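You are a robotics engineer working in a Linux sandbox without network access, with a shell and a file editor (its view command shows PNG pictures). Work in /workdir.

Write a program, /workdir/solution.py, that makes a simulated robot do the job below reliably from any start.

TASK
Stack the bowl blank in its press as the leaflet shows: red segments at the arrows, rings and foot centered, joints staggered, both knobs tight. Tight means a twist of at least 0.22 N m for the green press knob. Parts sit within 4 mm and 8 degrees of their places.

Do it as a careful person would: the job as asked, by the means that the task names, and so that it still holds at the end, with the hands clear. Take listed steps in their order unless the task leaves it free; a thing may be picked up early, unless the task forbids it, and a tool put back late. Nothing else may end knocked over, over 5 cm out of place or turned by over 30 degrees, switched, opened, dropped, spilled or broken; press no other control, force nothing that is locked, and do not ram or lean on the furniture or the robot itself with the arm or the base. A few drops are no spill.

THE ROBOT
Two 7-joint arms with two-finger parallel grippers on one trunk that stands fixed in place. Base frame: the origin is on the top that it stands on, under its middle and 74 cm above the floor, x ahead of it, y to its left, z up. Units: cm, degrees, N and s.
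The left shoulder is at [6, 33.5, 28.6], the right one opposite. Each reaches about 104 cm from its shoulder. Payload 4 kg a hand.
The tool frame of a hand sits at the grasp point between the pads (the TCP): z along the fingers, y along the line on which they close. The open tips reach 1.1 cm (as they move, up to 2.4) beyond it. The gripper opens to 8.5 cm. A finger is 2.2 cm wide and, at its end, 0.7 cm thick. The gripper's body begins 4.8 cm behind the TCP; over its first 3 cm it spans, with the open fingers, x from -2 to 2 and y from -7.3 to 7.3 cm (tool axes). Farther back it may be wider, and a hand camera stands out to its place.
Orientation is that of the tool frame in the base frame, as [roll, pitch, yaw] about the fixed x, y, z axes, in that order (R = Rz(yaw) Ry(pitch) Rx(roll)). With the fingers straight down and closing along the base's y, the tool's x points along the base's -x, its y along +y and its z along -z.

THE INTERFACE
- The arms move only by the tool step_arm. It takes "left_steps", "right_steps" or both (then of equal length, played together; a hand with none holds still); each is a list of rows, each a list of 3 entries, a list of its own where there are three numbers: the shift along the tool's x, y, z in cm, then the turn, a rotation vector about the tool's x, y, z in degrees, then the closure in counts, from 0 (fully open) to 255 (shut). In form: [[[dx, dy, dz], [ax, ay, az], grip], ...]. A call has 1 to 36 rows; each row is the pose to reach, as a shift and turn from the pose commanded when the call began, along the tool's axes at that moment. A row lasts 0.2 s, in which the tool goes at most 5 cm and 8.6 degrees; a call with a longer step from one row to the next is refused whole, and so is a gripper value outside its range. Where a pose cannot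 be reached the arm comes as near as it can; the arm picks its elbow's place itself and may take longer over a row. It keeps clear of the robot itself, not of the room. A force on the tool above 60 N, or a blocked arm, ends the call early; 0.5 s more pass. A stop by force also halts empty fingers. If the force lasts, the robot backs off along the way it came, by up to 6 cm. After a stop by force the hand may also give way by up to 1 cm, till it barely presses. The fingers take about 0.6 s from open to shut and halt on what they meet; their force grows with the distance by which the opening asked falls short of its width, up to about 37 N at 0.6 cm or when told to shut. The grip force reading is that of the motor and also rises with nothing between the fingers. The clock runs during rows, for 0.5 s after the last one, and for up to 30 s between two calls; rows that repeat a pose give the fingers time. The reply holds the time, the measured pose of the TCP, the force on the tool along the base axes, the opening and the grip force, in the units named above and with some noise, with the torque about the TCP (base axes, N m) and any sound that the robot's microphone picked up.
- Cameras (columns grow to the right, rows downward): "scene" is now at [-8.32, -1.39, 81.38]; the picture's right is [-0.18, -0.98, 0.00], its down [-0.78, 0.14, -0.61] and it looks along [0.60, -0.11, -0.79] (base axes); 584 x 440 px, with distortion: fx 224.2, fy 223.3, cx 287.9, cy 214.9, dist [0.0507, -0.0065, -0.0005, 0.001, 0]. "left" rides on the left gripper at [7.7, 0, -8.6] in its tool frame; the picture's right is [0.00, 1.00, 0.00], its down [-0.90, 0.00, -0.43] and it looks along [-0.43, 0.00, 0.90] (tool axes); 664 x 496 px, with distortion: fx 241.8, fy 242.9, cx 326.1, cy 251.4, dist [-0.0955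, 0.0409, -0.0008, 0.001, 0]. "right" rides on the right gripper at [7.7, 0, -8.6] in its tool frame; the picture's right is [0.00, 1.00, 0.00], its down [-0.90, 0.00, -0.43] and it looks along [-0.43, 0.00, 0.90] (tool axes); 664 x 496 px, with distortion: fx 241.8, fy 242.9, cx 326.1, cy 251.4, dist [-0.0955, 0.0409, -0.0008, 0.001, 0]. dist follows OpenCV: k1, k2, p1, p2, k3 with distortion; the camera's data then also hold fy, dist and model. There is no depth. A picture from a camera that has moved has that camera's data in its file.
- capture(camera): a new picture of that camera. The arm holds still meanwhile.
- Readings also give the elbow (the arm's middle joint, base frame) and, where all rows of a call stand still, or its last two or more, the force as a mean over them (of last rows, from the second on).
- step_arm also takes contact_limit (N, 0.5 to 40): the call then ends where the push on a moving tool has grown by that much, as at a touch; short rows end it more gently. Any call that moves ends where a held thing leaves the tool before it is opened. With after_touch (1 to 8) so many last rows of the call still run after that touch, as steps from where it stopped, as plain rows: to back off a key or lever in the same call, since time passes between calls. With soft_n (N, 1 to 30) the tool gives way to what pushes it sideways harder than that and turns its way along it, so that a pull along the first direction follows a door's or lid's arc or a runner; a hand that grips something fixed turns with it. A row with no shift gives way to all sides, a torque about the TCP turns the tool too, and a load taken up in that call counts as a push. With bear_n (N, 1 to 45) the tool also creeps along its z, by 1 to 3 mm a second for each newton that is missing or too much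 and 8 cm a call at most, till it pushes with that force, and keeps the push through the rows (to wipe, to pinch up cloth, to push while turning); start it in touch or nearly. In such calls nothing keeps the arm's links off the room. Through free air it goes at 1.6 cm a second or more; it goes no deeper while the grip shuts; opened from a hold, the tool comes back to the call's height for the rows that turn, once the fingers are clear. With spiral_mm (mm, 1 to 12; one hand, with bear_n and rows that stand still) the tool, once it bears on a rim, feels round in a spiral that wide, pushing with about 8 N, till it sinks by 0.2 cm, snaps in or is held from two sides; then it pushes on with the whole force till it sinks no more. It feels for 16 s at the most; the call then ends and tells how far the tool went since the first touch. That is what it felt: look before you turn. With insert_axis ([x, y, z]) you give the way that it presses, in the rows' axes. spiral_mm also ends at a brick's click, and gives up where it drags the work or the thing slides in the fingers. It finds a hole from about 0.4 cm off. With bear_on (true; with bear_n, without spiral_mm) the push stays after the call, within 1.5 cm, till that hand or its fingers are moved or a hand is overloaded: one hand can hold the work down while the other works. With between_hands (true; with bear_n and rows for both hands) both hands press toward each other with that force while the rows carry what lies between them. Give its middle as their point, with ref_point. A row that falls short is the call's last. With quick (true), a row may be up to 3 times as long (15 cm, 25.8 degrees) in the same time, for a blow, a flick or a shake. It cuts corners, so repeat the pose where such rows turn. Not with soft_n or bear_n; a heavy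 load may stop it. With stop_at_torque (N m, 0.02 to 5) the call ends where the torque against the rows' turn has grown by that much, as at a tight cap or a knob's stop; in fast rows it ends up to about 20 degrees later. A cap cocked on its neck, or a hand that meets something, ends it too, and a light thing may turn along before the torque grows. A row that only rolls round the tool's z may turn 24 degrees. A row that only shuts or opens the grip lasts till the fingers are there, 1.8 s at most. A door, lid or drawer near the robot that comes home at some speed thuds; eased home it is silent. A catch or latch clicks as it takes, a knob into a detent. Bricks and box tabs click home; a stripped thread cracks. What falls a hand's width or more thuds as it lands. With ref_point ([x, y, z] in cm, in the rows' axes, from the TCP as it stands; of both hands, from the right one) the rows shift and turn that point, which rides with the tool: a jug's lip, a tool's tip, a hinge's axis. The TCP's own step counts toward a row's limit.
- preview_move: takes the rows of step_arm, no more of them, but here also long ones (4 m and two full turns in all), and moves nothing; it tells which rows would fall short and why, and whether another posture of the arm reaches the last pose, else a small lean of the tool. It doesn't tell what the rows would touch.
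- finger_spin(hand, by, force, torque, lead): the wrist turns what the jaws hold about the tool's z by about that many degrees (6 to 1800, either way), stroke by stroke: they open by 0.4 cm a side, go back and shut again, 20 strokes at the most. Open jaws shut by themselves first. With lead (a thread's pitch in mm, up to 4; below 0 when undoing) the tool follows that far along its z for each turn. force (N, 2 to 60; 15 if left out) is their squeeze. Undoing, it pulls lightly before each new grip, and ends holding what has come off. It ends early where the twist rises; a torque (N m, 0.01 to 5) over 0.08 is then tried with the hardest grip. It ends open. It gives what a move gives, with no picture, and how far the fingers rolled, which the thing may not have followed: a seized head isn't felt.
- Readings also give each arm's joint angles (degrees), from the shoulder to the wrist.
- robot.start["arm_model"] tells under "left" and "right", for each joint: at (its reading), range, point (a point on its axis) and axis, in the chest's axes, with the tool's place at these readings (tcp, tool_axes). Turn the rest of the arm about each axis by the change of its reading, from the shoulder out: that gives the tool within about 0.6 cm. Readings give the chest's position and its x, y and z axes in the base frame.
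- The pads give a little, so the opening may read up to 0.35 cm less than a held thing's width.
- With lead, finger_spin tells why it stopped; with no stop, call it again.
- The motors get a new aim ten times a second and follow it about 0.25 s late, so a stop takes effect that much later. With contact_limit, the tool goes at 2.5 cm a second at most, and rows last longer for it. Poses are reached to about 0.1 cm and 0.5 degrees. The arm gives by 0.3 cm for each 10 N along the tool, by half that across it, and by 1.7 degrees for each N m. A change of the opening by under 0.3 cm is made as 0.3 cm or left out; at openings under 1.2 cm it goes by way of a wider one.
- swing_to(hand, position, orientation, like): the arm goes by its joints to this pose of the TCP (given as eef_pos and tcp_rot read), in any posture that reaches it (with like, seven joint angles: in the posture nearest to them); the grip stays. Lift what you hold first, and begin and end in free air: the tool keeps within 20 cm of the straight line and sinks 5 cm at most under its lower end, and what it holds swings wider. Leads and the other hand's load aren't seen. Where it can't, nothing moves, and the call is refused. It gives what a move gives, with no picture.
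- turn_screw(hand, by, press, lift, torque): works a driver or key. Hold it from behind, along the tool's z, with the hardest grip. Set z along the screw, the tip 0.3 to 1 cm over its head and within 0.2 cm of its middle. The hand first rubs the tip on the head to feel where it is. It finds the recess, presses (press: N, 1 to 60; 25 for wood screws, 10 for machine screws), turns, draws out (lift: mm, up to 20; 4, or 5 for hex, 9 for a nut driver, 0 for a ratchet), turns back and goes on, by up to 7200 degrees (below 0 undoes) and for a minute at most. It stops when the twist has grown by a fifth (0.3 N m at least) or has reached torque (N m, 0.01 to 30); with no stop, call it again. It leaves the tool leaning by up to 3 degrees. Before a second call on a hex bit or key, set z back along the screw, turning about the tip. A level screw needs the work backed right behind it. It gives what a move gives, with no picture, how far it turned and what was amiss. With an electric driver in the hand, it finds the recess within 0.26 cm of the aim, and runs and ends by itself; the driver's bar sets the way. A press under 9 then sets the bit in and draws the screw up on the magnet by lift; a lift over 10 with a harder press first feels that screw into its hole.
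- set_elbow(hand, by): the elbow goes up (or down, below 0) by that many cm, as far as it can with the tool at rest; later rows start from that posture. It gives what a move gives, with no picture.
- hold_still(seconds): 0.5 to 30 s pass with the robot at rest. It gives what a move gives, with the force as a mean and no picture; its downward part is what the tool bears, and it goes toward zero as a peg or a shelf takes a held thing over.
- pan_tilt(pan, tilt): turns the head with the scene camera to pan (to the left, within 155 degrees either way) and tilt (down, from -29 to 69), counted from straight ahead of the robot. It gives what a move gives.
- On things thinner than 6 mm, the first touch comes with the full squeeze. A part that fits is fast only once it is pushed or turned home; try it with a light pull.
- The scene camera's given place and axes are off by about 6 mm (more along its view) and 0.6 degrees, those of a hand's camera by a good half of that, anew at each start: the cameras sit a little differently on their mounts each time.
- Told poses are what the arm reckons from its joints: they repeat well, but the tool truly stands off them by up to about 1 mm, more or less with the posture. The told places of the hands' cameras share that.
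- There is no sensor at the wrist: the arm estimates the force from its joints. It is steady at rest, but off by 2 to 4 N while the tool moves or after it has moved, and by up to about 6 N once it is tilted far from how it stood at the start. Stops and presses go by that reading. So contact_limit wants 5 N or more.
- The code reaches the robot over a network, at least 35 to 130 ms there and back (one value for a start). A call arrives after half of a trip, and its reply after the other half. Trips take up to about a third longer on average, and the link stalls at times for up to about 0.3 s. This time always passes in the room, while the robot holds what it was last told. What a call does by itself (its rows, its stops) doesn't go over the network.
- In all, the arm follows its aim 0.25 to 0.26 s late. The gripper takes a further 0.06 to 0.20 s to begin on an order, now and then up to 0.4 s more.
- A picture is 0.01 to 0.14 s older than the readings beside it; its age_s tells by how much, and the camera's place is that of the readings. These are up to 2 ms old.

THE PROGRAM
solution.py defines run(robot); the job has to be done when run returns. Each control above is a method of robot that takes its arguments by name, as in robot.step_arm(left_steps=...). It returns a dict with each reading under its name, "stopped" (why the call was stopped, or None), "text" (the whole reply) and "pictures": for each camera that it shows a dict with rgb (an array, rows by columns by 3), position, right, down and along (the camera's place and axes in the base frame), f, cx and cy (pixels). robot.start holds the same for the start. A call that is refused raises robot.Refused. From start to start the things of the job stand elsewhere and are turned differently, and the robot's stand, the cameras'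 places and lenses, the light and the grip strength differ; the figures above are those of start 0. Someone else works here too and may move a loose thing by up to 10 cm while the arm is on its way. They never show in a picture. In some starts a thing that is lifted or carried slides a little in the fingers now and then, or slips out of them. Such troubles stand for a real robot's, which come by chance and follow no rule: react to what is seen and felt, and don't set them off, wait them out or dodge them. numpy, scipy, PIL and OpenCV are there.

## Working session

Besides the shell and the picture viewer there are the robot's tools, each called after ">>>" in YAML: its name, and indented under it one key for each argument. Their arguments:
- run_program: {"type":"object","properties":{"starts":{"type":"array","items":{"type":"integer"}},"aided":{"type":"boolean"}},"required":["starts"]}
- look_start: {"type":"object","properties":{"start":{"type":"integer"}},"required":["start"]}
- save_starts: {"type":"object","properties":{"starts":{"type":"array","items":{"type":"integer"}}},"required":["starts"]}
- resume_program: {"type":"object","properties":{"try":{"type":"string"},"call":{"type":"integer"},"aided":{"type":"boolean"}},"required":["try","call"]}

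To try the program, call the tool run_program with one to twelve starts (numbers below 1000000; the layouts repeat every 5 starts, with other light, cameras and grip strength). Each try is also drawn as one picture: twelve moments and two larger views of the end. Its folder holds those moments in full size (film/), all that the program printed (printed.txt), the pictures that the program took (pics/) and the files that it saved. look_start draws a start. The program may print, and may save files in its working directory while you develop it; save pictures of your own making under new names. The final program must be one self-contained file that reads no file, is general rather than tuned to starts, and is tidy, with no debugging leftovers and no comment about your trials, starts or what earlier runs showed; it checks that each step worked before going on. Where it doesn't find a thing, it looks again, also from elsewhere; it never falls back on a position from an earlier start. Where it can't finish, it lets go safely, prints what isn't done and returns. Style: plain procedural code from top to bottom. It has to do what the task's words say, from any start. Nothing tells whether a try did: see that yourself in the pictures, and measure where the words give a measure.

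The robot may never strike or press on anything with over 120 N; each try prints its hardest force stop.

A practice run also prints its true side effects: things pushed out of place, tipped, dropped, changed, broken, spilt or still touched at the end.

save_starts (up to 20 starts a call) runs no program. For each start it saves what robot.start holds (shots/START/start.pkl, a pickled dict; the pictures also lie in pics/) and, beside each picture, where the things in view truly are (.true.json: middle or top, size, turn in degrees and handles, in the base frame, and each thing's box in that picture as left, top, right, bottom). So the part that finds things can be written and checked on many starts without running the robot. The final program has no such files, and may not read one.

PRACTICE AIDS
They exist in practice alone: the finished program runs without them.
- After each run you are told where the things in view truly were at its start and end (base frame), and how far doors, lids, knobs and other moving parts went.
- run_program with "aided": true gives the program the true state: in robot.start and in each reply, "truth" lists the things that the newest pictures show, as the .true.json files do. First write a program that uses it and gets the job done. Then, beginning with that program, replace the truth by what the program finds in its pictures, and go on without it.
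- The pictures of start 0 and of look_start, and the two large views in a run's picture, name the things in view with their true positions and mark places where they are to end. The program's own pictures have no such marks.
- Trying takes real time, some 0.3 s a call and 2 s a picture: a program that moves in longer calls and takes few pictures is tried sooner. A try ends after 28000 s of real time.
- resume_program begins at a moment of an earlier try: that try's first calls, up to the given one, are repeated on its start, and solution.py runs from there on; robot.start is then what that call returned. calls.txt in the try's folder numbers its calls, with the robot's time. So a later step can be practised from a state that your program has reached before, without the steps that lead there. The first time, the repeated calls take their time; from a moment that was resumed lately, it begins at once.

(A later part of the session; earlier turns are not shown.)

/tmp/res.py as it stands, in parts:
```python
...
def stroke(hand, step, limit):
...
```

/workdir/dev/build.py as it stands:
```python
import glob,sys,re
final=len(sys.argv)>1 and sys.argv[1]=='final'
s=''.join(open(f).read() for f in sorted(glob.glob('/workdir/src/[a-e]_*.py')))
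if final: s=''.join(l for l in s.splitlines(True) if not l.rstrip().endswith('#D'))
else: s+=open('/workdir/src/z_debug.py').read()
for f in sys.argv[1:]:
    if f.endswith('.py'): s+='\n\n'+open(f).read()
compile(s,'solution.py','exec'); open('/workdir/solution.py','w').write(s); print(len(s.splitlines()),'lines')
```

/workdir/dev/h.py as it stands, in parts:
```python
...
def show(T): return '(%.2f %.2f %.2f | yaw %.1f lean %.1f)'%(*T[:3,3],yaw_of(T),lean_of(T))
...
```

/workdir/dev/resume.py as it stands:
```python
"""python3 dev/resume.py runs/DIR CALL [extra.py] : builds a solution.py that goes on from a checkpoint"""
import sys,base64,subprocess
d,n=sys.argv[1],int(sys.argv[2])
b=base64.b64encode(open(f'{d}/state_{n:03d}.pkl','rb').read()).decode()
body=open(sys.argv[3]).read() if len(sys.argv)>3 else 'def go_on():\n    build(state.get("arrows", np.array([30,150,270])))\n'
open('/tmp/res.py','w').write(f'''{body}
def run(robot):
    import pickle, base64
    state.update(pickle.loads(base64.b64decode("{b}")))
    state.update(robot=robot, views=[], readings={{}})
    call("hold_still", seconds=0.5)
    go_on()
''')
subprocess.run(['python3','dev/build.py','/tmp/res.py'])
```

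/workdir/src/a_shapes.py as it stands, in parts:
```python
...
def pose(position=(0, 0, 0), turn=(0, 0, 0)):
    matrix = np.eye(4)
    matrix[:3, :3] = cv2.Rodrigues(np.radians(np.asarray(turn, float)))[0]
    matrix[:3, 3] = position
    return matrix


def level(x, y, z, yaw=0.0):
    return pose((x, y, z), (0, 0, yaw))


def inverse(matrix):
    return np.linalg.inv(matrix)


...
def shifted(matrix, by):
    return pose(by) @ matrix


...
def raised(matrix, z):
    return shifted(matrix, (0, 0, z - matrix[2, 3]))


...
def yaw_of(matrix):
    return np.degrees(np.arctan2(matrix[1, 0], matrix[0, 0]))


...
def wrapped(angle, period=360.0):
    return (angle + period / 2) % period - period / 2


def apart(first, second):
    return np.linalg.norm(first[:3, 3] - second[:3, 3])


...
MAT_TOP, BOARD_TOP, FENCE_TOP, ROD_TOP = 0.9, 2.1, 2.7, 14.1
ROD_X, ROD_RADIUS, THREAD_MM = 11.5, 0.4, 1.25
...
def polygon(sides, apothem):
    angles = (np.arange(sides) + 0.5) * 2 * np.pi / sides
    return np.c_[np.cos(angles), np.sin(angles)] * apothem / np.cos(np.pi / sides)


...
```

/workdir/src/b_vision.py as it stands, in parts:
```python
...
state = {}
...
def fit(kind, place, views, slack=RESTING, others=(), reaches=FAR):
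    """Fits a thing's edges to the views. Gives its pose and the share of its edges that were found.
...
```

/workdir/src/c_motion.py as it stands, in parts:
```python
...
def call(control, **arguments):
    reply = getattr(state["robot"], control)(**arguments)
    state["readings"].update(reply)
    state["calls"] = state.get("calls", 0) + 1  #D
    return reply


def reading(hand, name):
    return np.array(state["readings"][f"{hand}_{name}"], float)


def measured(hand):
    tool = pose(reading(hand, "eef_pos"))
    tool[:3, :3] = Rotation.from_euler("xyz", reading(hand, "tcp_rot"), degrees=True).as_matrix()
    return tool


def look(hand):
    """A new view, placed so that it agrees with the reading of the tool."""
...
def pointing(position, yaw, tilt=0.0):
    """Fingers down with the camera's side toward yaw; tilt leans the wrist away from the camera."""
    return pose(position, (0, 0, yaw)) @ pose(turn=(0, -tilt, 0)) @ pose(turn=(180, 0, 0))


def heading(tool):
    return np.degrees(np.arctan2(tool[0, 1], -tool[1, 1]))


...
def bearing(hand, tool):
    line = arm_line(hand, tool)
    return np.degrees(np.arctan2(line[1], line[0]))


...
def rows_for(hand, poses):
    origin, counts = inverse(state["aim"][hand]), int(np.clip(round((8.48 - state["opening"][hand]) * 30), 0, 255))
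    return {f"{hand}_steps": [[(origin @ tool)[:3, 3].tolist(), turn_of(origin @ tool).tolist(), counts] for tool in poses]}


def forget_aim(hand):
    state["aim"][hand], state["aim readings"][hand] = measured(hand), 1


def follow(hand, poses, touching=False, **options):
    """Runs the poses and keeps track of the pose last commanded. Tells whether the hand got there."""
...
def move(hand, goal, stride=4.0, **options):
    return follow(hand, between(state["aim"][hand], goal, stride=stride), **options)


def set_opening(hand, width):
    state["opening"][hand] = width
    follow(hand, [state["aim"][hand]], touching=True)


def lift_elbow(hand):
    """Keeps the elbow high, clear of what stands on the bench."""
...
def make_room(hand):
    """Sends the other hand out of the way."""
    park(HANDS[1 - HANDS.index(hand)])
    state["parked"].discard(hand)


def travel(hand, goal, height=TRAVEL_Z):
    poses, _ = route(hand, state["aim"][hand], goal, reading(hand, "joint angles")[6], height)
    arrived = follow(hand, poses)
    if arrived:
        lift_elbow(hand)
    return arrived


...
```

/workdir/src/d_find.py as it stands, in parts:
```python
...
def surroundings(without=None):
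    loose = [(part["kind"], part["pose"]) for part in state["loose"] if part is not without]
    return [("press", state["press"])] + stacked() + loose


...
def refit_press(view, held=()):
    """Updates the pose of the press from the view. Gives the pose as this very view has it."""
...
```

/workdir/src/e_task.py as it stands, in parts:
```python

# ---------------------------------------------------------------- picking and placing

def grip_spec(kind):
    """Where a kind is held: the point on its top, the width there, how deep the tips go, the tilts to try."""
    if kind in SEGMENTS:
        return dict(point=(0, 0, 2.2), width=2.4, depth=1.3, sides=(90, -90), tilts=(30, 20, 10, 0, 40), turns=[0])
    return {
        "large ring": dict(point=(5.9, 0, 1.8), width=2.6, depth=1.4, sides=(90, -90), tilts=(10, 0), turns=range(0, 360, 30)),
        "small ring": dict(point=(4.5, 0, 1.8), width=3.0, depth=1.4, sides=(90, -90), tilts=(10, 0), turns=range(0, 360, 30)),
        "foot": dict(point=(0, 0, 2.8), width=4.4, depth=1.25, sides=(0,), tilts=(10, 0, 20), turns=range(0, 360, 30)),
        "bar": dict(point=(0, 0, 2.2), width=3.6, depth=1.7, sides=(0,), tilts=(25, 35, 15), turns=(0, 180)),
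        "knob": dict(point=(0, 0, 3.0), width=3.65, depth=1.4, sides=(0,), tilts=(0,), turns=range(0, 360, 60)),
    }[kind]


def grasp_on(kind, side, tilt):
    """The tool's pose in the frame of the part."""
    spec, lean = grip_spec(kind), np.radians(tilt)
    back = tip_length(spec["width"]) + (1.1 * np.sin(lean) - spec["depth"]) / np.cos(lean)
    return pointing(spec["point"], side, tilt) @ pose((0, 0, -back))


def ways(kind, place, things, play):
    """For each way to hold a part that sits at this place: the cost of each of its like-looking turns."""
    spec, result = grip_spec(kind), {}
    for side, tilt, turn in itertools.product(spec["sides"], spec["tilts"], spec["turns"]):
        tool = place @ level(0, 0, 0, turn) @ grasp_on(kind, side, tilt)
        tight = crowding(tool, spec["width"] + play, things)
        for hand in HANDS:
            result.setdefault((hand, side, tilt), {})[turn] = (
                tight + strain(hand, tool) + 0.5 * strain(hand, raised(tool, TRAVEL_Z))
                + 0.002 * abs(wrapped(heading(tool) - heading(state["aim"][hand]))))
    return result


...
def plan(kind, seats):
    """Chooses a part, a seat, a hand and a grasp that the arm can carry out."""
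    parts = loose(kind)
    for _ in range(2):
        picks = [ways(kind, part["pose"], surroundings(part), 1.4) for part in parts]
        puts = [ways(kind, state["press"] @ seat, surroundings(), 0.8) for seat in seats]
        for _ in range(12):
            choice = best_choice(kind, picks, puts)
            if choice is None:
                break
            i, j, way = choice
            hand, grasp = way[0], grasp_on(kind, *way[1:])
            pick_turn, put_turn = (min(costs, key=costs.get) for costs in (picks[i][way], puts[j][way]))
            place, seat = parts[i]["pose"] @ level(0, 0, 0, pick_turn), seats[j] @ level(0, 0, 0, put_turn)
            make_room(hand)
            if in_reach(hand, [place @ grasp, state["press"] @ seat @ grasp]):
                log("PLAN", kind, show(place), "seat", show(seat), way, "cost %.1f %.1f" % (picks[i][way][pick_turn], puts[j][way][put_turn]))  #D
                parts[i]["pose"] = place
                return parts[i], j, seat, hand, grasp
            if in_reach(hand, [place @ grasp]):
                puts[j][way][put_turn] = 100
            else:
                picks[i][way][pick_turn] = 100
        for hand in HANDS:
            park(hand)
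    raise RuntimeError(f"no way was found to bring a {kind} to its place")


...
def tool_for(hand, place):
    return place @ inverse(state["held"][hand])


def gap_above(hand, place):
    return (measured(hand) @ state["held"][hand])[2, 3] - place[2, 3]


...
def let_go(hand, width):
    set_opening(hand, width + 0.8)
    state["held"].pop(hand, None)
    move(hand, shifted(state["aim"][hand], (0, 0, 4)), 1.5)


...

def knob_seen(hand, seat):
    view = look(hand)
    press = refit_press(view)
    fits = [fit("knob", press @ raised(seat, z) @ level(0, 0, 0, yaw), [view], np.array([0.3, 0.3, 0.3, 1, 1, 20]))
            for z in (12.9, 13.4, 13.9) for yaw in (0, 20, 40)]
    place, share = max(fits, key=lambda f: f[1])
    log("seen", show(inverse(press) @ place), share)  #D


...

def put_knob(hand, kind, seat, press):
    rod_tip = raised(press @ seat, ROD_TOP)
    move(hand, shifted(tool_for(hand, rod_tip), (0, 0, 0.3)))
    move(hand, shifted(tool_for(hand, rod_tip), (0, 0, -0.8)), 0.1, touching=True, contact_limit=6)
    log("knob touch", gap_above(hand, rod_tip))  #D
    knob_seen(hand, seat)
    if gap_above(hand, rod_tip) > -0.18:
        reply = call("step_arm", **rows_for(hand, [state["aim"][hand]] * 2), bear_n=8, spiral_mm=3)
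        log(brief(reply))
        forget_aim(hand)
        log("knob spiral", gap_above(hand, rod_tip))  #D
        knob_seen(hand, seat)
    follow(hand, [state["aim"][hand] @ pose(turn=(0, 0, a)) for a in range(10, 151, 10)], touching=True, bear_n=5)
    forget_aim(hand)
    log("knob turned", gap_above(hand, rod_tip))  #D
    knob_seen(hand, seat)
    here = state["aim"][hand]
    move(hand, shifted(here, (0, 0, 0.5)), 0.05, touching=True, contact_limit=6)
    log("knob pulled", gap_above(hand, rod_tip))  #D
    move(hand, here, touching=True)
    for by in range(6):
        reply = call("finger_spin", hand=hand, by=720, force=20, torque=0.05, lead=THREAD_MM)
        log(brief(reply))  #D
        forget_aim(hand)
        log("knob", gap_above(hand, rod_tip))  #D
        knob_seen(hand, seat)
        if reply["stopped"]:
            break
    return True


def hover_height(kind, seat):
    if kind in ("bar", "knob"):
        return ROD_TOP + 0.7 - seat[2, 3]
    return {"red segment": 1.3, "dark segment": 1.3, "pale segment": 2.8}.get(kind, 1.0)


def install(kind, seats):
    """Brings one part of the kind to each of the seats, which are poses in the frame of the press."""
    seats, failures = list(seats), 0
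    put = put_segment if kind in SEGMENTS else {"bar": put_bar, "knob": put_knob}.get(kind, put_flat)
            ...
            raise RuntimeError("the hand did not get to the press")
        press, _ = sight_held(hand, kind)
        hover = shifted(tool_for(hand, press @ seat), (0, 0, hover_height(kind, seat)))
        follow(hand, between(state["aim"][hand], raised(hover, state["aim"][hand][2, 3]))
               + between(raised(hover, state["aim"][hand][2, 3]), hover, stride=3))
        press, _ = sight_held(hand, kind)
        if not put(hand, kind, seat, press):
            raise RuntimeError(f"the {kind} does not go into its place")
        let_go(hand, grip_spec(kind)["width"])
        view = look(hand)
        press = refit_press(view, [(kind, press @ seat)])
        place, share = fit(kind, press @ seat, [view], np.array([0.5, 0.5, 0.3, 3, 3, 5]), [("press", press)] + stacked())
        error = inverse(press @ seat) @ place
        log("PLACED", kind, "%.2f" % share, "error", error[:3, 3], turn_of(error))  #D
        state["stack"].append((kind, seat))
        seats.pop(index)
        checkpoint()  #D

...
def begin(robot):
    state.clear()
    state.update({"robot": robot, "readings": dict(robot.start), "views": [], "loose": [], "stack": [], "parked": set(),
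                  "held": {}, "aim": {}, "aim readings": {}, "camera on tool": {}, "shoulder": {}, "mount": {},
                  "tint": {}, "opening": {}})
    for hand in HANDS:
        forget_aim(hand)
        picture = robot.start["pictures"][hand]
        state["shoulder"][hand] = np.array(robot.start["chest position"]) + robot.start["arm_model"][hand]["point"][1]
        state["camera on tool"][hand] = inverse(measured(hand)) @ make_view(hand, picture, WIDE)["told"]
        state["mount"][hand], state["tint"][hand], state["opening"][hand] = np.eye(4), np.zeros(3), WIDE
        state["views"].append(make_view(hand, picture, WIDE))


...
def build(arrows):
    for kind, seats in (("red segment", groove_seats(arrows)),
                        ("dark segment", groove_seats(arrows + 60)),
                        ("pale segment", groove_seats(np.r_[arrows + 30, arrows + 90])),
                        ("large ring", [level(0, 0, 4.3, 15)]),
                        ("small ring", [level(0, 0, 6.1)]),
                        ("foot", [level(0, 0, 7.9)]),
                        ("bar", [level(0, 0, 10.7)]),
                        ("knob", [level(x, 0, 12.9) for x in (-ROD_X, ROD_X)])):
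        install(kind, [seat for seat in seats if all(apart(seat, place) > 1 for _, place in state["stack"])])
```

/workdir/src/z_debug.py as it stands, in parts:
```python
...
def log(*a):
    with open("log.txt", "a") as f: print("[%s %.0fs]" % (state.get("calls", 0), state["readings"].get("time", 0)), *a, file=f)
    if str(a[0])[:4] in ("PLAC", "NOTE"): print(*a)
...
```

```bash
cd /workdir; cut -c1-480 runs/014_start0/log.txt | grep -v "offset\|look left\|] press\|  move" | sed "s/'left_//g; s/'//g"
```

```text
[346 596s] PLAN knob (7.70 -19.10 0.90 | yaw 45.0 lean 0.0) seat (11.50 0.00 12.90 | yaw 0.0 lean 0.0) (left, 0, 0) cost 0.0 0.0
[348 601s] PLAN knob (7.70 -19.10 0.90 | yaw 45.0 lean 0.0) seat (11.50 0.00 12.90 | yaw 0.0 lean 0.0) (left, 0, 0) cost 0.0 0.0
[350 603s] pick knob (7.73 -19.18 0.90 | yaw 44.9 lean 0.0) 0.95 moved [ 0.03 -0.08  0.  ]
[355 611s] held knob (48.85 12.27 16.90 | yaw 47.8 lean 0.2) 0.86 change [ 0.1  -0.06 -0.01] [ 0.   -0.02 -0.  ]
[357 612s] held knob (48.87 12.16 14.74 | yaw 47.8 lean 0.1) 0.84 change [ 0.01 -0.   -0.  ] [-0.02 -0.05  0.01]
[359 616s] knob touch -0.4165291961312203
[361 683s] {stopped: None, time: 682.6, eef_pos: [48.76, 12.11, 17.38], tcp_rot: [179.0, 0.0, 128.4], contact_force: [-2.2, -1.0, -3.1], mean force: [-2.35, -1.08, -3.53], ft_torque: [0.24, -0.42, -0.01], width: 5.68, gripper_force: 0.0, joint angles: [-6.6, 42.4, -57.2, 91.3, 38.9, 67.6, 172.4], elbow: [33.7, 37.01, 59.99], fingers rolled: 900.0, strokes: 6}
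[362 683s] seen (11.58 0.01 13.35 | yaw 20.8 lean 0.3) 0.80 press (41.06 3.64 -0.00 | yaw 47.9 lean 0.2) bar (0.03 0.03 10.70 | yaw -0.2 lean 0.2) 0.98
[363 745s] {stopped: None, time: 744.9, eef_pos: [48.74, 12.2, 17.12], tcp_rot: [179.3, 0.2, 127.9], contact_force: [-1.2, -1.2, -2.4], mean force: [-1.42, -1.07, -2.39], ft_torque: [0.25, -0.27, -0.14], width: 5.68, gripper_force: 0.1, joint angles: [-8.6, 44.7, -61.4, 91.7, 42.2, 69.0, 170.3], elbow: [34.68, 38.18, 58.88], fingers rolled: 720.0, strokes: 5}
[364 745s] seen (11.57 0.01 13.11 | yaw 20.2 lean 0.1) 0.78 press (41.07 3.63 0.01 | yaw 47.9 lean 0.1) bar (0.03 0.02 10.69 | yaw -0.2 lean 0.3) 0.91
[365 807s] {stopped: None, time: 806.8, eef_pos: [48.84, 12.26, 16.92], tcp_rot: [-179.6, 0.4, 127.6], contact_force: [-3.1, -1.5, -2.5], mean force: [-2.52, -2.08, -2.3], ft_torque: [0.37, -0.54, -0.09], width: 5.68, gripper_force: 0.2, joint angles: [-9.4, 45.4, -62.0, 91.4, 41.8, 69.0, 171.4], elbow: [34.98, 38.7, 58.51], fingers rolled: 720.0, strokes: 5}
[366 807s] seen (11.58 -0.00 12.83 | yaw 19.2 lean 0.2) 0.76 press (41.11 3.69 0.03 | yaw 47.9 lean 0.1) bar (0.07 0.01 10.72 | yaw 0.6 lean 0.2) 0.88
[367 868s] {stopped: None, time: 867.9, eef_pos: [48.85, 12.13, 16.77], tcp_rot: [179.9, -0.3, 127.3], contact_force: [-0.3, -1.8, -4.3], mean force: [-0.98, -2.1, -3.78], ft_torque: [0.37, -0.08, -0.05], width: 5.68, gripper_force: 0.1, joint angles: [-8.3, 45.4, -61.1, 91.0, 41.9, 69.4, 171.4], elbow: [35.08, 38.09, 58.5], fingers rolled: 720.0, strokes: 5}
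[368 868s] seen (11.56 0.03 12.65 | yaw 18.6 lean 0.1) 0.79 press (41.10 3.68 0.01 | yaw 47.9 lean 0.1) bar (0.07 -0.00 10.73 | yaw 0.4 lean 0.0) 0.34
[369 892s] {stopped: the twist at the wrist rose to the torque asked for, time: 891.5, eef_pos: [48.79, 12.18, 16.83], tcp_rot: [-179.9, -0.4, -33.4], contact_force: [-1.8, -1.5, -1.1], mean force: [-1.7, -1.82, -1.39], ft_torque: [0.33, -0.29, -0.05], width: 5.64, gripper_force: 0.1, joint angles: [19.1, 30.7, -10.1, 92.9, 6.2, 56.6, 2.2], elbow: [26.4, 26.5, 64.8], fingers rolled: 32.0, strokes: 2}
[370 892s] seen (11.51 -0.01 12.54 | yaw 45.2 lean 0.3) 0.80 press (40.84 3.79 -0.00 | yaw 45.1 lean 0.1) bar (0.07 0.08 10.69 | yaw -0.6 lean 0.2) 0.69
[372 893s] seen (11.51 -0.01 12.55 | yaw 44.7 lean 0.5) 0.85 press (40.84 3.80 -0.01 | yaw 45.1 lean 0.1) bar (0.07 0.07 10.70 | yaw -0.6 lean 0.1) 0.71
[373 896s] open Tz -0.01
[374 898s] shut Tz 0.02 [-0.2 -2.3 -1.6]
[378 902s] step 0 [0.37 0.37 0.37 0.36] [-179.9   -0.1   88.2] 3.8 30.2 
[382 906s] step 1 [0.96 0.95 0.88 0.86] [-179.9   -0.1   87.2] 3.84 30.9 
[386 910s] step 2 [1.18 1.17 1.14 1.13] [179.9  -0.1  85.7] 3.88 32.1 
[390 914s] step 3 [1.3  1.28 1.26 1.24] [-179.9   -0.1   83.8] 3.92 34.3 
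[391 914s] seen (11.55 0.04 12.62 | yaw 43.5 lean 0.1) 0.82 press (40.91 3.87 -0.02 | yaw 44.9 lean 0.2) bar (0.08 0.12 10.69 | yaw 0.1 lean 0.2) 0.48
[395 918s] step 4 [1.12 1.12 1.09 1.08] [-179.9   -0.2   81.4] 3.96 35.1 
[399 923s] step 5 [1.09 1.07 1.05 1.03] [179.9  -0.4  79.6] 4.0 36.2 
[403 927s] step 6 [1.04 1.02 0.99 0.98] [179.8  -0.3  77.5] 4.0 36.9 
[407 931s] step 7 [1.05 1.02 1.02 0.98] [179.8  -0.2  75.3] 4.04 36.5 
[408 931s] seen (11.54 -0.01 12.64 | yaw 43.4 lean 0.1) 0.84 press (40.87 3.83 -0.05 | yaw 44.4 lean 0.1) bar (0.10 0.03 10.71 | yaw 0.5 lean 0.2) 0.66
[412 935s] step 8 [0.96 0.94 0.93 0.89] [-179.8   -0.1   73.4] 4.08 37.4 
[416 939s] step 9 [0.88 0.86 0.85 0.83] [-179.7   -0.3   71.3] 4.08 36.3 
[420 944s] step 10 [0.87 0.84 0.81 0.81] [-179.7   -0.1   68.8] 4.08 36.6 
[424 948s] step 11 [0.84 0.83 0.82 0.8 ] [-179.6   -0.3   67.2] 4.12 36.9 
[425 948s] seen (11.52 0.00 12.65 | yaw 43.8 lean 0.1) 0.88 press (40.88 3.82 -0.05 | yaw 44.3 lean 0.1) bar (0.08 -0.01 10.71 | yaw 0.8 lean 0.0) 0.82
[429 952s] step 12 [0.75 0.73 0.72 0.7 ] [-179.6   -0.1   64.6] 4.12 36.9 
[433 956s] step 13 [0.63 0.61 0.61 0.56] [-179.7   -0.2   62.5] 4.12 36.9 
[437 960s] step 14 [0.68 0.65 0.65 0.6 ] [-179.8   -0.3   60.6] 4.08 36.8 
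[441 964s] step 15 [0.66 0.65 0.64 0.64] [-179.8   -0.3   58.7] 4.08 37.2 
[442 964s] seen (11.52 0.00 12.64 | yaw 43.5 lean 0.2) 0.85 press (40.90 3.83 -0.05 | yaw 44.3 lean 0.1) bar (0.10 -0.00 10.71 | yaw 0.7 lean 0.1) 0.74
[446 969s] step 16 [0.77 0.75 0.74 0.71] [-180.    -0.4   57.1] 4.08 37.3 
[450 973s] step 17 [0.88 0.83 0.84 0.8 ] [-179.9   -0.3   55.1] 4.08 37.0 
[454 977s] step 18 [0.97 0.94 0.92 0.89] [179.9  -0.2  53.1] 4.12 37.0 
[458 981s] step 19 [0.84 0.78 0.79 0.77] [-179.8   -0.2   50.7] 4.12 37.2 
[459 981s] seen (11.49 -0.03 12.65 | yaw 43.7 lean 0.1) 0.88 press (40.88 3.81 -0.05 | yaw 44.4 lean 0.1) bar (0.10 0.00 10.73 | yaw 0.3 lean 0.1) 0.82
[460 983s] open Tz -0.05
[461 983s] seen (11.52 -0.01 12.66 | yaw 43.9 lean 0.3) 0.88 press (40.88 3.81 -0.06 | yaw 44.3 lean 0.1) bar (0.10 0.01 10.72 | yaw 0.4 lean 0.1) 0.84
[464 986s] PLACED knob 0.93 error [ 0.05 -0.1  -0.23] [ -1.16  -0.99 -15.04]
[465 986s] PLAN knob (13.20 -13.60 0.90 | yaw 45.0 lean 0.0) seat (-11.50 0.00 12.90 | yaw 0.0 lean 0.0) (left, 0, 0) cost 0.0 0.0
[467 990s] pick knob (13.26 -13.68 0.90 | yaw 44.9 lean 0.0) 0.95 moved [ 0.06 -0.08  0.  ]
[472 996s] held knob (32.69 -4.29 17.12 | yaw 44.6 lean 0.1) 0.87 change [-0.   -0.07  0.  ] [ 0.08 -0.03  0.13]
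[474 997s] held knob (32.58 -4.14 14.82 | yaw 44.1 lean 0.1) 0.89 change [ 0. -0.  0.] [ 0.03 -0.04  0.04]
[476 1001s] knob touch -0.47690550783404717
[478 1059s] {stopped: the twist at the wrist rose to the torque asked for, time: 1059.0, eef_pos: [32.53, -4.18, 17.45], tcp_rot: [-179.6, -0.4, -26.7], contact_force: [-1.3, -2.9, -2.5], mean force: [-1.15, -2.72, -2.77], ft_torque: [0.48, -0.32, -0.01], width: 5.68, gripper_force: 0.0, joint angles: [48.1, 28.1, -9.6, 95.9, 6.0, 56.3, -33.2], elbow: [19.6, 18.71, 65.7], fingers rolled: 414.0, strokes: 
[479 1059s] seen (-11.59 -0.01 13.52 | yaw -11.2 lean 0.2) 0.92 press (40.78 3.81 -0.06 | yaw 44.2 lean 0.2) bar (0.02 0.09 10.67 | yaw -0.4 lean 0.1) 0.46
[480 1074s] {stopped: the twist at the wrist rose to the torque asked for, time: 1074.5, eef_pos: [32.52, -4.14, 17.46], tcp_rot: [179.7, -0.5, -4.6], contact_force: [-1.4, -1.5, -1.8], mean force: [-1.44, -1.41, -1.85], ft_torque: [0.32, -0.27, -0.12], width: 5.68, gripper_force: 0.0, joint angles: [51.6, 27.5, -4.2, 96.6, 2.6, 55.5, -52.1], elbow: [18.49, 18.2, 65.9], fingers rolled: 27.0, strokes: 2}
[481 1074s] seen (-11.53 -0.04 13.57 | yaw 11.2 lean 0.2) 0.93 press (40.77 3.82 -0.05 | yaw 44.3 lean 0.1) bar (0.10 0.03 10.72 | yaw -0.3 lean 0.1) 0.52
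[482 1087s] {stopped: the twist at the wrist rose to the torque asked for, time: 1087.3, eef_pos: [32.54, -4.14, 17.46], tcp_rot: [179.7, -0.7, -12.8], contact_force: [-0.1, -2.3, -1.1], mean force: [-0.03, -2.25, -1.1], ft_torque: [0.39, -0.1, -0.05], width: 5.68, gripper_force: 0.0, joint angles: [50.1, 27.5, -6.3, 96.6, 3.8, 55.4, -45.0], elbow: [18.8, 18.5, 65.92], fingers rolled: 1.0, strokes: 2}
[483 1087s] seen (-11.55 -0.03 13.57 | yaw 2.1 lean 0.2) 0.90 press (40.77 3.83 -0.06 | yaw 44.2 lean 0.1) bar (-0.01 0.05 10.69 | yaw -0.3 lean 0.1) 0.52
[484 1099s] {stopped: the twist at the wrist rose to the torque asked for, time: 1099.3, eef_pos: [32.57, -4.16, 17.47], tcp_rot: [179.7, -0.7, -14.7], contact_force: [-1.6, -1.9, -3.8], mean force: [-1.56, -2.01, -3.66], ft_torque: [0.28, -0.36, -0.09], width: 5.68, gripper_force: 0.0, joint angles: [49.7, 27.6, -6.8, 96.6, 4.1, 55.4, -43.3], elbow: [19.02, 18.5, 65.9], fingers rolled: 1.0, strokes: 2}
[485 1099s] seen (-11.54 -0.02 13.55 | yaw -0.0 lean 0.3) 0.88 press (40.76 3.81 -0.06 | yaw 44.2 lean 0.1) bar (0.11 0.06 10.66 | yaw -0.3 lean 0.0) 0.49
[486 1111s] {stopped: the twist at the wrist rose to the torque asked for, time: 1111.4, eef_pos: [32.63, -4.2, 17.48], tcp_rot: [179.7, -0.6, -16.6], contact_force: [-1.8, -4.2, -2.4], mean force: [-1.7, -3.93, -2.18], ft_torque: [0.72, -0.36, -0.14], width: 5.68, gripper_force: 0.1, joint angles: [49.3, 27.6, -7.3, 96.5, 4.3, 55.5, -41.6], elbow: [19.09, 18.61, 65.9], fingers rolled: 1.0, strokes: 2}
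[487 1111s] seen (-11.57 -0.01 13.53 | yaw -1.9 lean 0.1) 0.94 press (40.78 3.79 -0.06 | yaw 44.2 lean 0.1) bar (-0.02 0.05 10.66 | yaw -0.2 lean 0.0) 0.45
[488 1124s] {stopped: the twist at the wrist rose to the torque asked for, time: 1123.5, eef_pos: [32.67, -4.21, 17.5], tcp_rot: [179.7, -0.7, -18.9], contact_force: [0.1, -1.8, -1.9], mean force: [0.32, -1.74, -1.89], ft_torque: [0.35, 0.01, -0.09], width: 5.68, gripper_force: 0.2, joint angles: [48.8, 27.7, -7.9, 96.4, 4.6, 55.5, -39.5], elbow: [19.21, 18.69, 65.9], fingers rolled: 1.0, strokes: 2}
[489 1124s] seen (-11.55 -0.01 13.55 | yaw 55.8 lean 0.2) 0.92 press (40.78 3.79 -0.07 | yaw 44.3 lean 0.1) bar (-0.01 0.06 10.70 | yaw -0.4 lean 0.2) 0.52
[490 1136s] {stopped: the twist at the wrist rose to the torque asked for, time: 1135.6, eef_pos: [32.72, -4.22, 17.54], tcp_rot: [179.6, -0.7, -21.5], contact_force: [-2.8, -3.4, -1.2], mean force: [-2.69, -3.39, -1.35], ft_torque: [0.48, -0.56, -0.02], width: 5.68, gripper_force: 0.0, joint angles: [48.3, 27.7, -8.6, 96.3, 4.9, 55.5, -37.2], elbow: [19.41, 18.8, 65.91], fingers rolled: 1.0, strokes: 2}
[491 1136s] seen (-11.55 -0.02 13.56 | yaw -7.0 lean 0.2) 0.91 press (40.79 3.80 -0.05 | yaw 44.2 lean 0.1) bar (-0.10 0.07 10.68 | yaw -0.5 lean 0.2) 0.58
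[492 1148s] {stopped: the twist at the wrist rose to the torque asked for, time: 1148.0, eef_pos: [32.74, -4.24, 17.56], tcp_rot: [179.6, -0.6, -23.7], contact_force: [-0.7, -1.2, 0.0], mean force: [-1.06, -0.8, 0.15], ft_torque: [0.31, -0.08, -0.01], width: 5.68, gripper_force: 0.1, joint angles: [47.8, 27.8, -9.2, 96.3, 5.2, 55.6, -35.1], elbow: [19.49, 18.9, 65.89], fingers rolled: 1.0, strokes: 2}
[493 1148s] seen (-11.55 -0.01 13.55 | yaw 50.7 lean 0.2) 0.92 press (40.79 3.80 -0.05 | yaw 44.2 lean 0.1) bar (-0.24 0.09 10.67 | yaw -0.6 lean 0.1) 0.53
[494 1160s] {stopped: the twist at the wrist rose to the torque asked for, time: 1160.1, eef_pos: [32.77, -4.25, 17.58], tcp_rot: [179.5, -0.6, -25.1], contact_force: [-0.5, -1.3, -2.6], mean force: [-0.52, -1.35, -2.69], ft_torque: [0.18, -0.13, -0.14], width: 5.68, gripper_force: 0.0, joint angles: [47.5, 27.8, -9.6, 96.2, 5.3, 55.7, -33.8], elbow: [19.59, 18.9, 65.79], fingers rolled: 1.0, strokes: 2}
[495 1160s] seen (-11.55 -0.02 13.56 | yaw 49.8 lean 0.2) 0.91 press (40.78 3.80 -0.05 | yaw 44.2 lean 0.1) bar (-0.22 0.07 10.68 | yaw -0.4 lean 0.1) 0.47
[497 1161s] seen (-11.55 -0.02 13.54 | yaw 49.6 lean 0.2) 0.92 press (40.79 3.80 -0.05 | yaw 44.2 lean 0.1) bar (0.05 0.03 10.67 | yaw -0.0 lean 0.0) 0.43
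[498 1164s] open Tz -0.14
[499 1165s] shut Tz 0.00 [-1.6 -2.3 -1.3]
[503 1169s] step 0 [0.22 0.   0.05 0.03] [180.   -0.1  31.8] 3.8 29.7 
[507 1173s] step 1 [0.26 0.1  0.07 0.05] [180.   0.  30.] 3.8 29.4 
[511 1177s] step 2 [0.33 0.13 0.07 0.06] [180.    0.   27.9] 3.8 29.9 
[515 1182s] step 3 [0.3  0.13 0.08 0.07] [-180.     0.1   26.1] 3.8 29.7 
[516 1182s] seen (-11.50 -0.04 13.56 | yaw 42.0 lean 0.4) 0.94 press (40.82 3.84 -0.06 | yaw 44.2 lean 0.0) bar (0.00 0.02 10.77 | yaw -0.4 lean 0.2) 0.76
[520 1186s] step 4 [0.35 0.12 0.07 0.06] [180.    0.1  23.9] 3.8 29.6 
[524 1190s] step 5 [0.36 0.12 0.06 0.04] [180.    0.1  21.9] 3.8 30.1 
[528 1194s] step 6 [0.31 0.12 0.07 0.06] [180.    0.1  20. ] 3.8 28.7 
[532 1198s] step 7 [0.36 0.15 0.09 0.08] [-179.9    0.1   17.9] 3.8 29.1 
[533 1198s] seen (-11.53 -0.02 13.54 | yaw 33.7 lean 0.2) 0.90 press (40.81 3.83 -0.07 | yaw 44.2 lean 0.0) bar (0.00 0.03 10.73 | yaw -0.6 lean 0.1) 0.77
[537 1203s] step 8 [0.33 0.12 0.08 0.06] [-180.     0.1   15.9] 3.8 29.8 
[541 1207s] step 9 [0.26 0.09 0.04 0.03] [-179.9    0.1   14.1] 3.8 29.0 
[545 1211s] step 10 [ 0.25  0.06 -0.01 -0.03] [-179.9    0.1   12.1] 3.8 29.8 
[549 1216s] step 11 [ 0.25  0.04 -0.02 -0.03] [-179.9    0.1   10. ] 3.8 29.7 
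[550 1216s] seen (-11.56 -0.03 13.52 | yaw 26.2 lean 0.1) 0.90 press (40.80 3.83 -0.08 | yaw 44.2 lean 0.1) bar (0.00 0.02 10.71 | yaw -0.5 lean 0.1) 0.47
[554 1220s] step 12 [ 0.22  0.09  0.01 -0.01] [-179.9    0.1    7.9] 3.8 29.5 
[558 1224s] step 13 [ 0.21  0.02 -0.02 -0.04] [-179.9    0.1    6.1] 3.8 29.9 
[562 1228s] step 14 [ 0.26  0.02 -0.04 -0.06] [-179.9    0.1    3.7] 3.8 29.1 
[566 1232s] step 15 [ 0.18 -0.02 -0.06 -0.08] [-179.9    0.1    1.9] 3.8 29.3 
[567 1232s] seen (-11.56 -0.02 13.51 | yaw 18.1 lean 0.2) 0.90 press (40.80 3.81 -0.07 | yaw 44.2 lean 0.1) bar (0.00 0.04 10.72 | yaw -0.8 lean 0.1) 0.69
[571 1237s] step 16 [ 0.24  0.02 -0.04 -0.06] [-179.8    0.2    0. ] 3.8 29.3 
[575 1242s] step 17 [ 0.23  0.04 -0.03 -0.05] [-179.8    0.2   -1.8] 3.8 30.0 
[579 1246s] step 18 [ 0.25  0.03 -0.03 -0.05] [-179.8    0.2   -4.1] 3.8 29.6 
[583 1250s] step 19 [ 0.27  0.07  0.02 -0.01] [-179.7    0.2   -6. ] 3.8 30.0 
[584 1250s] seen (-11.56 -0.01 13.52 | yaw 10.4 lean 0.4) 0.89 press (40.79 3.79 -0.07 | yaw 44.3 lean 0.1) bar (0.00 0.01 10.71 | yaw -0.1 lean 0.1) 0.39
[585 1251s] open Tz -0.16
[586 1251s] seen (-11.55 -0.03 13.54 | yaw 10.3 lean 0.2) 0.97 press (40.79 3.79 -0.07 | yaw 44.2 lean 0.1) bar (0.04 0.02 10.71 | yaw -0.4 lean 0.1) 0.48
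[589 1254s] PLACED knob 0.38 error [ 0.05 -0.02  0.34] [ 0.49 -0.47 -5.85]
```

```bash
cd /workdir && python3 - <<'E'
p='src/e_task.py'; s=open(p).read()
old=s[s.index("def knob_seen("):s.index("def hover_height")]
new='''def put_knob(hand, kind, seat, press):
    """Sets the held knob over the tip of its rod and turns it until the thread holds against a light pull."""
    for offset in [(0, 0), *polygon(6, 0.11)]:
        tip = raised(press @ seat @ pose((*offset, 0)), ROD_TOP)
        move(hand, shifted(tool_for(hand, tip), (0, 0, 0.3)), touching=True)
        move(hand, shifted(tool_for(hand, tip), (0, 0, -0.8)), 0.1, touching=True, contact_limit=6)
        log("knob touch %.2f" % gap_above(hand, tip))  #D
        if gap_above(hand, tip) > -0.22:
            continue
        sunk = measured(hand) @ state["held"][hand]
        follow(hand, [tool_for(hand, sunk @ level(0, 0, 0, -angle)) for angle in range(8, 161, 8)], touching=True, bear_n=5)
        forget_aim(hand)
        turned = state["aim"][hand]
        move(hand, shifted(turned, (0, 0, 0.3)), 0.1, touching=True)
        log("knob pull %.2f" % apart(measured(hand), turned))  #D
        if measured(hand)[2, 3] - turned[2, 3] < 0.17:
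            move(hand, turned, touching=True)
            return True
        move(hand, shifted(turned, (0, 0, 1)), touching=True)
    return False


def knob_on_rod(hand, seat):
    """The pose of the knob on this rod, from a new view, and its height above its seat."""
    view = look(hand)
    press = refit_press(view)
    fits = [fit("knob", press @ seat @ level(0, 0, z, yaw), [view], np.array([0.3, 0.3, 0.3, 1, 1, 20]))
            for z in (0, 0.4, 0.8) for yaw in (0, 20, 40)]
    place, share = max(fits, key=lambda f: f[1])
    log("knob seen", show(inverse(press) @ place), "%.2f" % share)  #D
    if share < 0.6:
        raise RuntimeError("a knob is not seen on its rod")
    return level(*place[:3, 3], yaw_of(place)), (inverse(press @ seat) @ place)[2, 3]


def twist(hand, angle, step, **options):
    """Rolls the hand clockwise, following the thread. Tells whether it got all the way."""
    angles = np.linspace(0, angle, int(np.ceil(abs(angle) / step)) + 1)[1:]
    lead = THREAD_MM / 3600 * (angle > 0)
    return follow(hand, [state["aim"][hand] @ pose((0, 0, lead * a), (0, 0, a)) for a in angles], touching=True, **options)


def take_knob(hand, knob):
    """Grips the knob by two pairs of lobes, with the wrist wound back for a stroke."""
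    width = grip_spec("knob")["width"]
    if state["opening"][hand] < width + 1.4:
        set_opening(hand, width + 1.4)
    along = bearing(hand, state["aim"][hand])
    wanted = along + 80 + wrapped(yaw_of(knob) - along - 80, 60)
    twist(hand, wrapped(heading(state["aim"][hand]) - along) - (wanted - along), 23)
    lift_elbow(hand)
    if not move(hand, level(*knob[:3, 3], wanted) @ grasp_on("knob", 0, 0), 0.5, contact_limit=12):
        return False
    set_opening(hand, width - 0.8)
    return abs(reading(hand, "width") - width) < 0.35


def knob_in_hand(hand):
    return level(*(state["aim"][hand] @ inverse(grasp_on("knob", 0, 0)))[:3, 3], heading(state["aim"][hand]))


def run_down(hand, seat):
    """Screws a started knob down until it is about to touch the bar."""
    for _ in range(5):
        set_opening(hand, grip_spec("knob")["width"] + 1.4)
        knob, height = knob_on_rod(hand, seat)
        strokes = round((height - 0.04) / (THREAD_MM / 10) * 360 / STROKE)
        if strokes < 1:
            return True
        for _ in range(min(strokes, 8)):
            if not take_knob(hand, knob) or not twist(hand, STROKE, 23, stop_at_torque=TWIST):
                break
            knob = knob_in_hand(hand)
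    return False


def holds_twist(hand, idle):
    """Winds the wrist on by single degrees. Tells whether the knob stands against the twist, also at rest."""
    for _ in range(8):
        twist(hand, 1, 1)
        call("hold_still", seconds=1)
        log("   twist %.2f" % (reading(hand, "ft_torque")[2] - idle))  #D
        if reading(hand, "ft_torque")[2] - idle > TWIST:
            return True
    return False


def tighten(hand, seat):
    """Turns a knob on slowly, by one stroke at most. Gives how far it went if it ended tight, else None."""
    make_room(hand)
    state["opening"][hand] = grip_spec("knob")["width"] + 1.4
    above = shifted(state["press"] @ seat @ grasp_on("knob", 0, 0), (0, 0, 3.5))
    travel(hand, pointing(above[:3, 3], bearing(hand, above) + 80))
    knob, _ = knob_on_rod(hand, seat)
    tight, turned = False, 0
    if take_knob(hand, knob):
        idle, start = reading(hand, "ft_torque")[2], heading(state["aim"][hand])
        while not tight and turned < STROKE - 10:
            tight = not twist(hand, min(54, STROKE - turned), 1.5, stop_at_torque=TWIST) and holds_twist(hand, idle)
            turned = wrapped(start - heading(state["aim"][hand]) - 90) + 90
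            log("tighten", turned, tight, reading(hand, "ft_torque")[2] - idle)  #D
    forget_aim(hand)
    let_go(hand, grip_spec("knob")["width"] + 0.6)
    return turned if tight else None


def clamp():
    """Tightens the knobs in turn, so that the bar stays level, until both are found tight."""
    knobs, settled_count = state["knobs"][::-1], 0
    for hand, seat in knobs * 6:
        turned = tighten(hand, seat)
        settled_count = 0 if turned is None else settled_count + 1 if turned < 15 else 1
        if settled_count == len(knobs):
            return
    raise RuntimeError("the knobs did not come tight")


'''
s=s.replace(old,new)
s=s.replace('''def ways(kind, place, things, play):''','''def ways(kind, place, things, play, roll=None):''')
s=s.replace('''                + 0.002 * abs(wrapped(heading(tool) - heading(state["aim"][hand]))))
''','''                + 0.002 * abs(wrapped(heading(tool) - heading(state["aim"][hand])))
                + (0 if roll is None else 0.05 * abs(wrapped(heading(tool) - bearing(hand, tool) - roll))))
''')
s=s.replace('''surroundings(), 0.8) for seat in seats]''','''surroundings(), 0.8, 80 if kind == "knob" else None) for seat in seats]''')
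s=s.replace('''        let_go(hand, grip_spec(kind)["width"])
        view = look(hand)''','''        if kind == "knob":
            if not run_down(hand, seat):
                raise RuntimeError("a knob does not run down its rod")
            state["knobs"].append((hand, seat))
        let_go(hand, grip_spec(kind)["width"])
        view = look(hand)''')
s=s.replace('''"tint": {}, "opening": {}})''','''"tint": {}, "opening": {}, "knobs": []})''')
s=s.replace('''for _, place in state["stack"])])
''','''for _, place in state["stack"])])
    clamp()
''')
s=s.replace('''# ---------------------------------------------------------------- picking and placing
''','''# ---------------------------------------------------------------- picking and placing

STROKE = 160
# The twist asked of a knob, in N m: the 0.22 of the task, and a margin for the error of the arm's estimate.
TWIST = 0.45

''')
s=s.replace('width=3.65, depth=1.4','width=3.75, depth=1.4')
open(p,'w').write(s)
E
cat > /tmp/x.py <<'E'
def go_on():
    state["knobs"] = []
    state["loose"] = [dict(kind="knob", pose=level(13.2, -13.6, 0.9, 45)), dict(kind="knob", pose=level(7.7, -19.1, 0.9, 45))]
    try:
        log(call("preview_move", **rows_for("left", [state["aim"]["left"] @ pose(turn=(0, 0, a)) for a in range(20, 250, 20)]))["text"])
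    except Exception as e:
        log(e)
    install("knob", [level(x, 0, 12.9) for x in (-ROD_X, ROD_X)])
    clamp()
E
python3 dev/resume.py runs/009_start0 344 /tmp/x.py
```

```text
1252 lines
```

>>> resume_program:
  try: "009_start0"
  call: 344

```text
start 0: the program crashed; ended at 788 s after 122 calls; force stops 0; side effects: bowl knob is still touched; picture: runs/015_start0/film.png
truly, at the start (base frame, cm): bowl press middle [41.1, 3.7, 7.1], turned 48.0 degrees; red segment middle [23.1, -25.6, 2.0], turned 135.0 degrees; pale segment middle [23.0, -35.0, 2.0], turned -42.0 degrees; dark segment middle [18.4, -20.9, 2.0], turned 139.0 degrees; pale segment middle [37.2, -20.8, 2.0], turned 138.0 degrees; red segment middle [27.9, -11.5, 2.0], turned 136.0 degrees; pale segment middle [27.8, -20.9, 2.0], turned -47.0 degrees; dark segment middle [27.7, -30.3, 2.0], turned 131.0 degrees; pale segment middle [13.6, -25.7, 2.0], turned -49.0 degrees; red segment middle [32.5, -25.5, 2.0], turned -47.0 degrees; pale segment middle [23.1, -16.2, 2.0], turned -44.0 degrees; dark segment middle [32.5, -16.1, 2.0], turned 138.0 degrees; pale segment middle [18.3, -30.3, 2.0], turned -41.0 degrees; large glued ring middle [67.0, 13.2, 1.8], turned 42.0 degrees; small glued ring middle [56.3, 25.3, 1.8], turned 52.0 degrees; bowl foot middle [20.2, -6.7, 2.3], turned 45.0 degrees
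truly, at the end (base frame, cm): bowl press middle [40.9, 3.7, 7.1], turned 47.0 degrees; red segment middle [34.6, 1.8, 3.2], turned -163.0 degrees; pale segment middle [36.3, -1.1, 3.2], turned -133.0 degrees; dark segment middle [39.4, -2.7, 3.2], turned -103.0 degrees; pale segment middle [34.5, 5.2, 3.2], turned 167.0 degrees; red segment middle [42.3, 10.2, 3.2], turned 77.0 degrees; pale segment middle [47.4, 2.2, 3.2], turned -13.0 degrees; dark segment middle [47.1, 5.6, 3.2], turned 17.0 degrees; pale segment middle [45.4, 8.6, 3.2], turned 47.0 degrees; red segment middle [45.7, -0.8, 3.2], turned -43.0 degrees; pale segment middle [42.9, -2.7, 3.2], turned -73.0 degrees; dark segment middle [36.0, 8.2, 3.2], turned 137.0 degrees; pale segment middle [38.9, 10.0, 3.2], turned 107.0 degrees; large glued ring middle [40.9, 3.7, 5.2], turned 32.0 degrees; small glued ring middle [40.7, 3.8, 7.0], turned 47.0 degrees; bowl foot middle [40.9, 3.8, 9.3], turned 24.0 degrees
NOTE firm fit knob 0.8
PLACED knob 0.95 error [-0.01  0.02 -0.02] [ 0.19  0.59 -3.4 ]
NOTE firm fit knob 0.323943661971831
Traceback (most recent call last):
  File "solution.py", line 1252, in run
    go_on()
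    ~~~~~^^
  File "solution.py", line 1244, in go_on
    install("knob", [level(x, 0, 12.9) for x in (-ROD_X, ROD_X)])
    ~~~~~~~^^^^^^^^^^^^^^^^^^^^^^^^^^^^^^^^^^^^^^^^^^^^^^^^^^^^^^
  File "solution.py", line 1152, in install
    press, _ = sight_held(hand, kind)
               ~~~~~~~~~~^^^^^^^^^^^^
  File "solution.py", line 958, in sight_held
    raise RuntimeError(f"the {kind} is not seen in the hand")
RuntimeError: the knob is not seen in the hand
```

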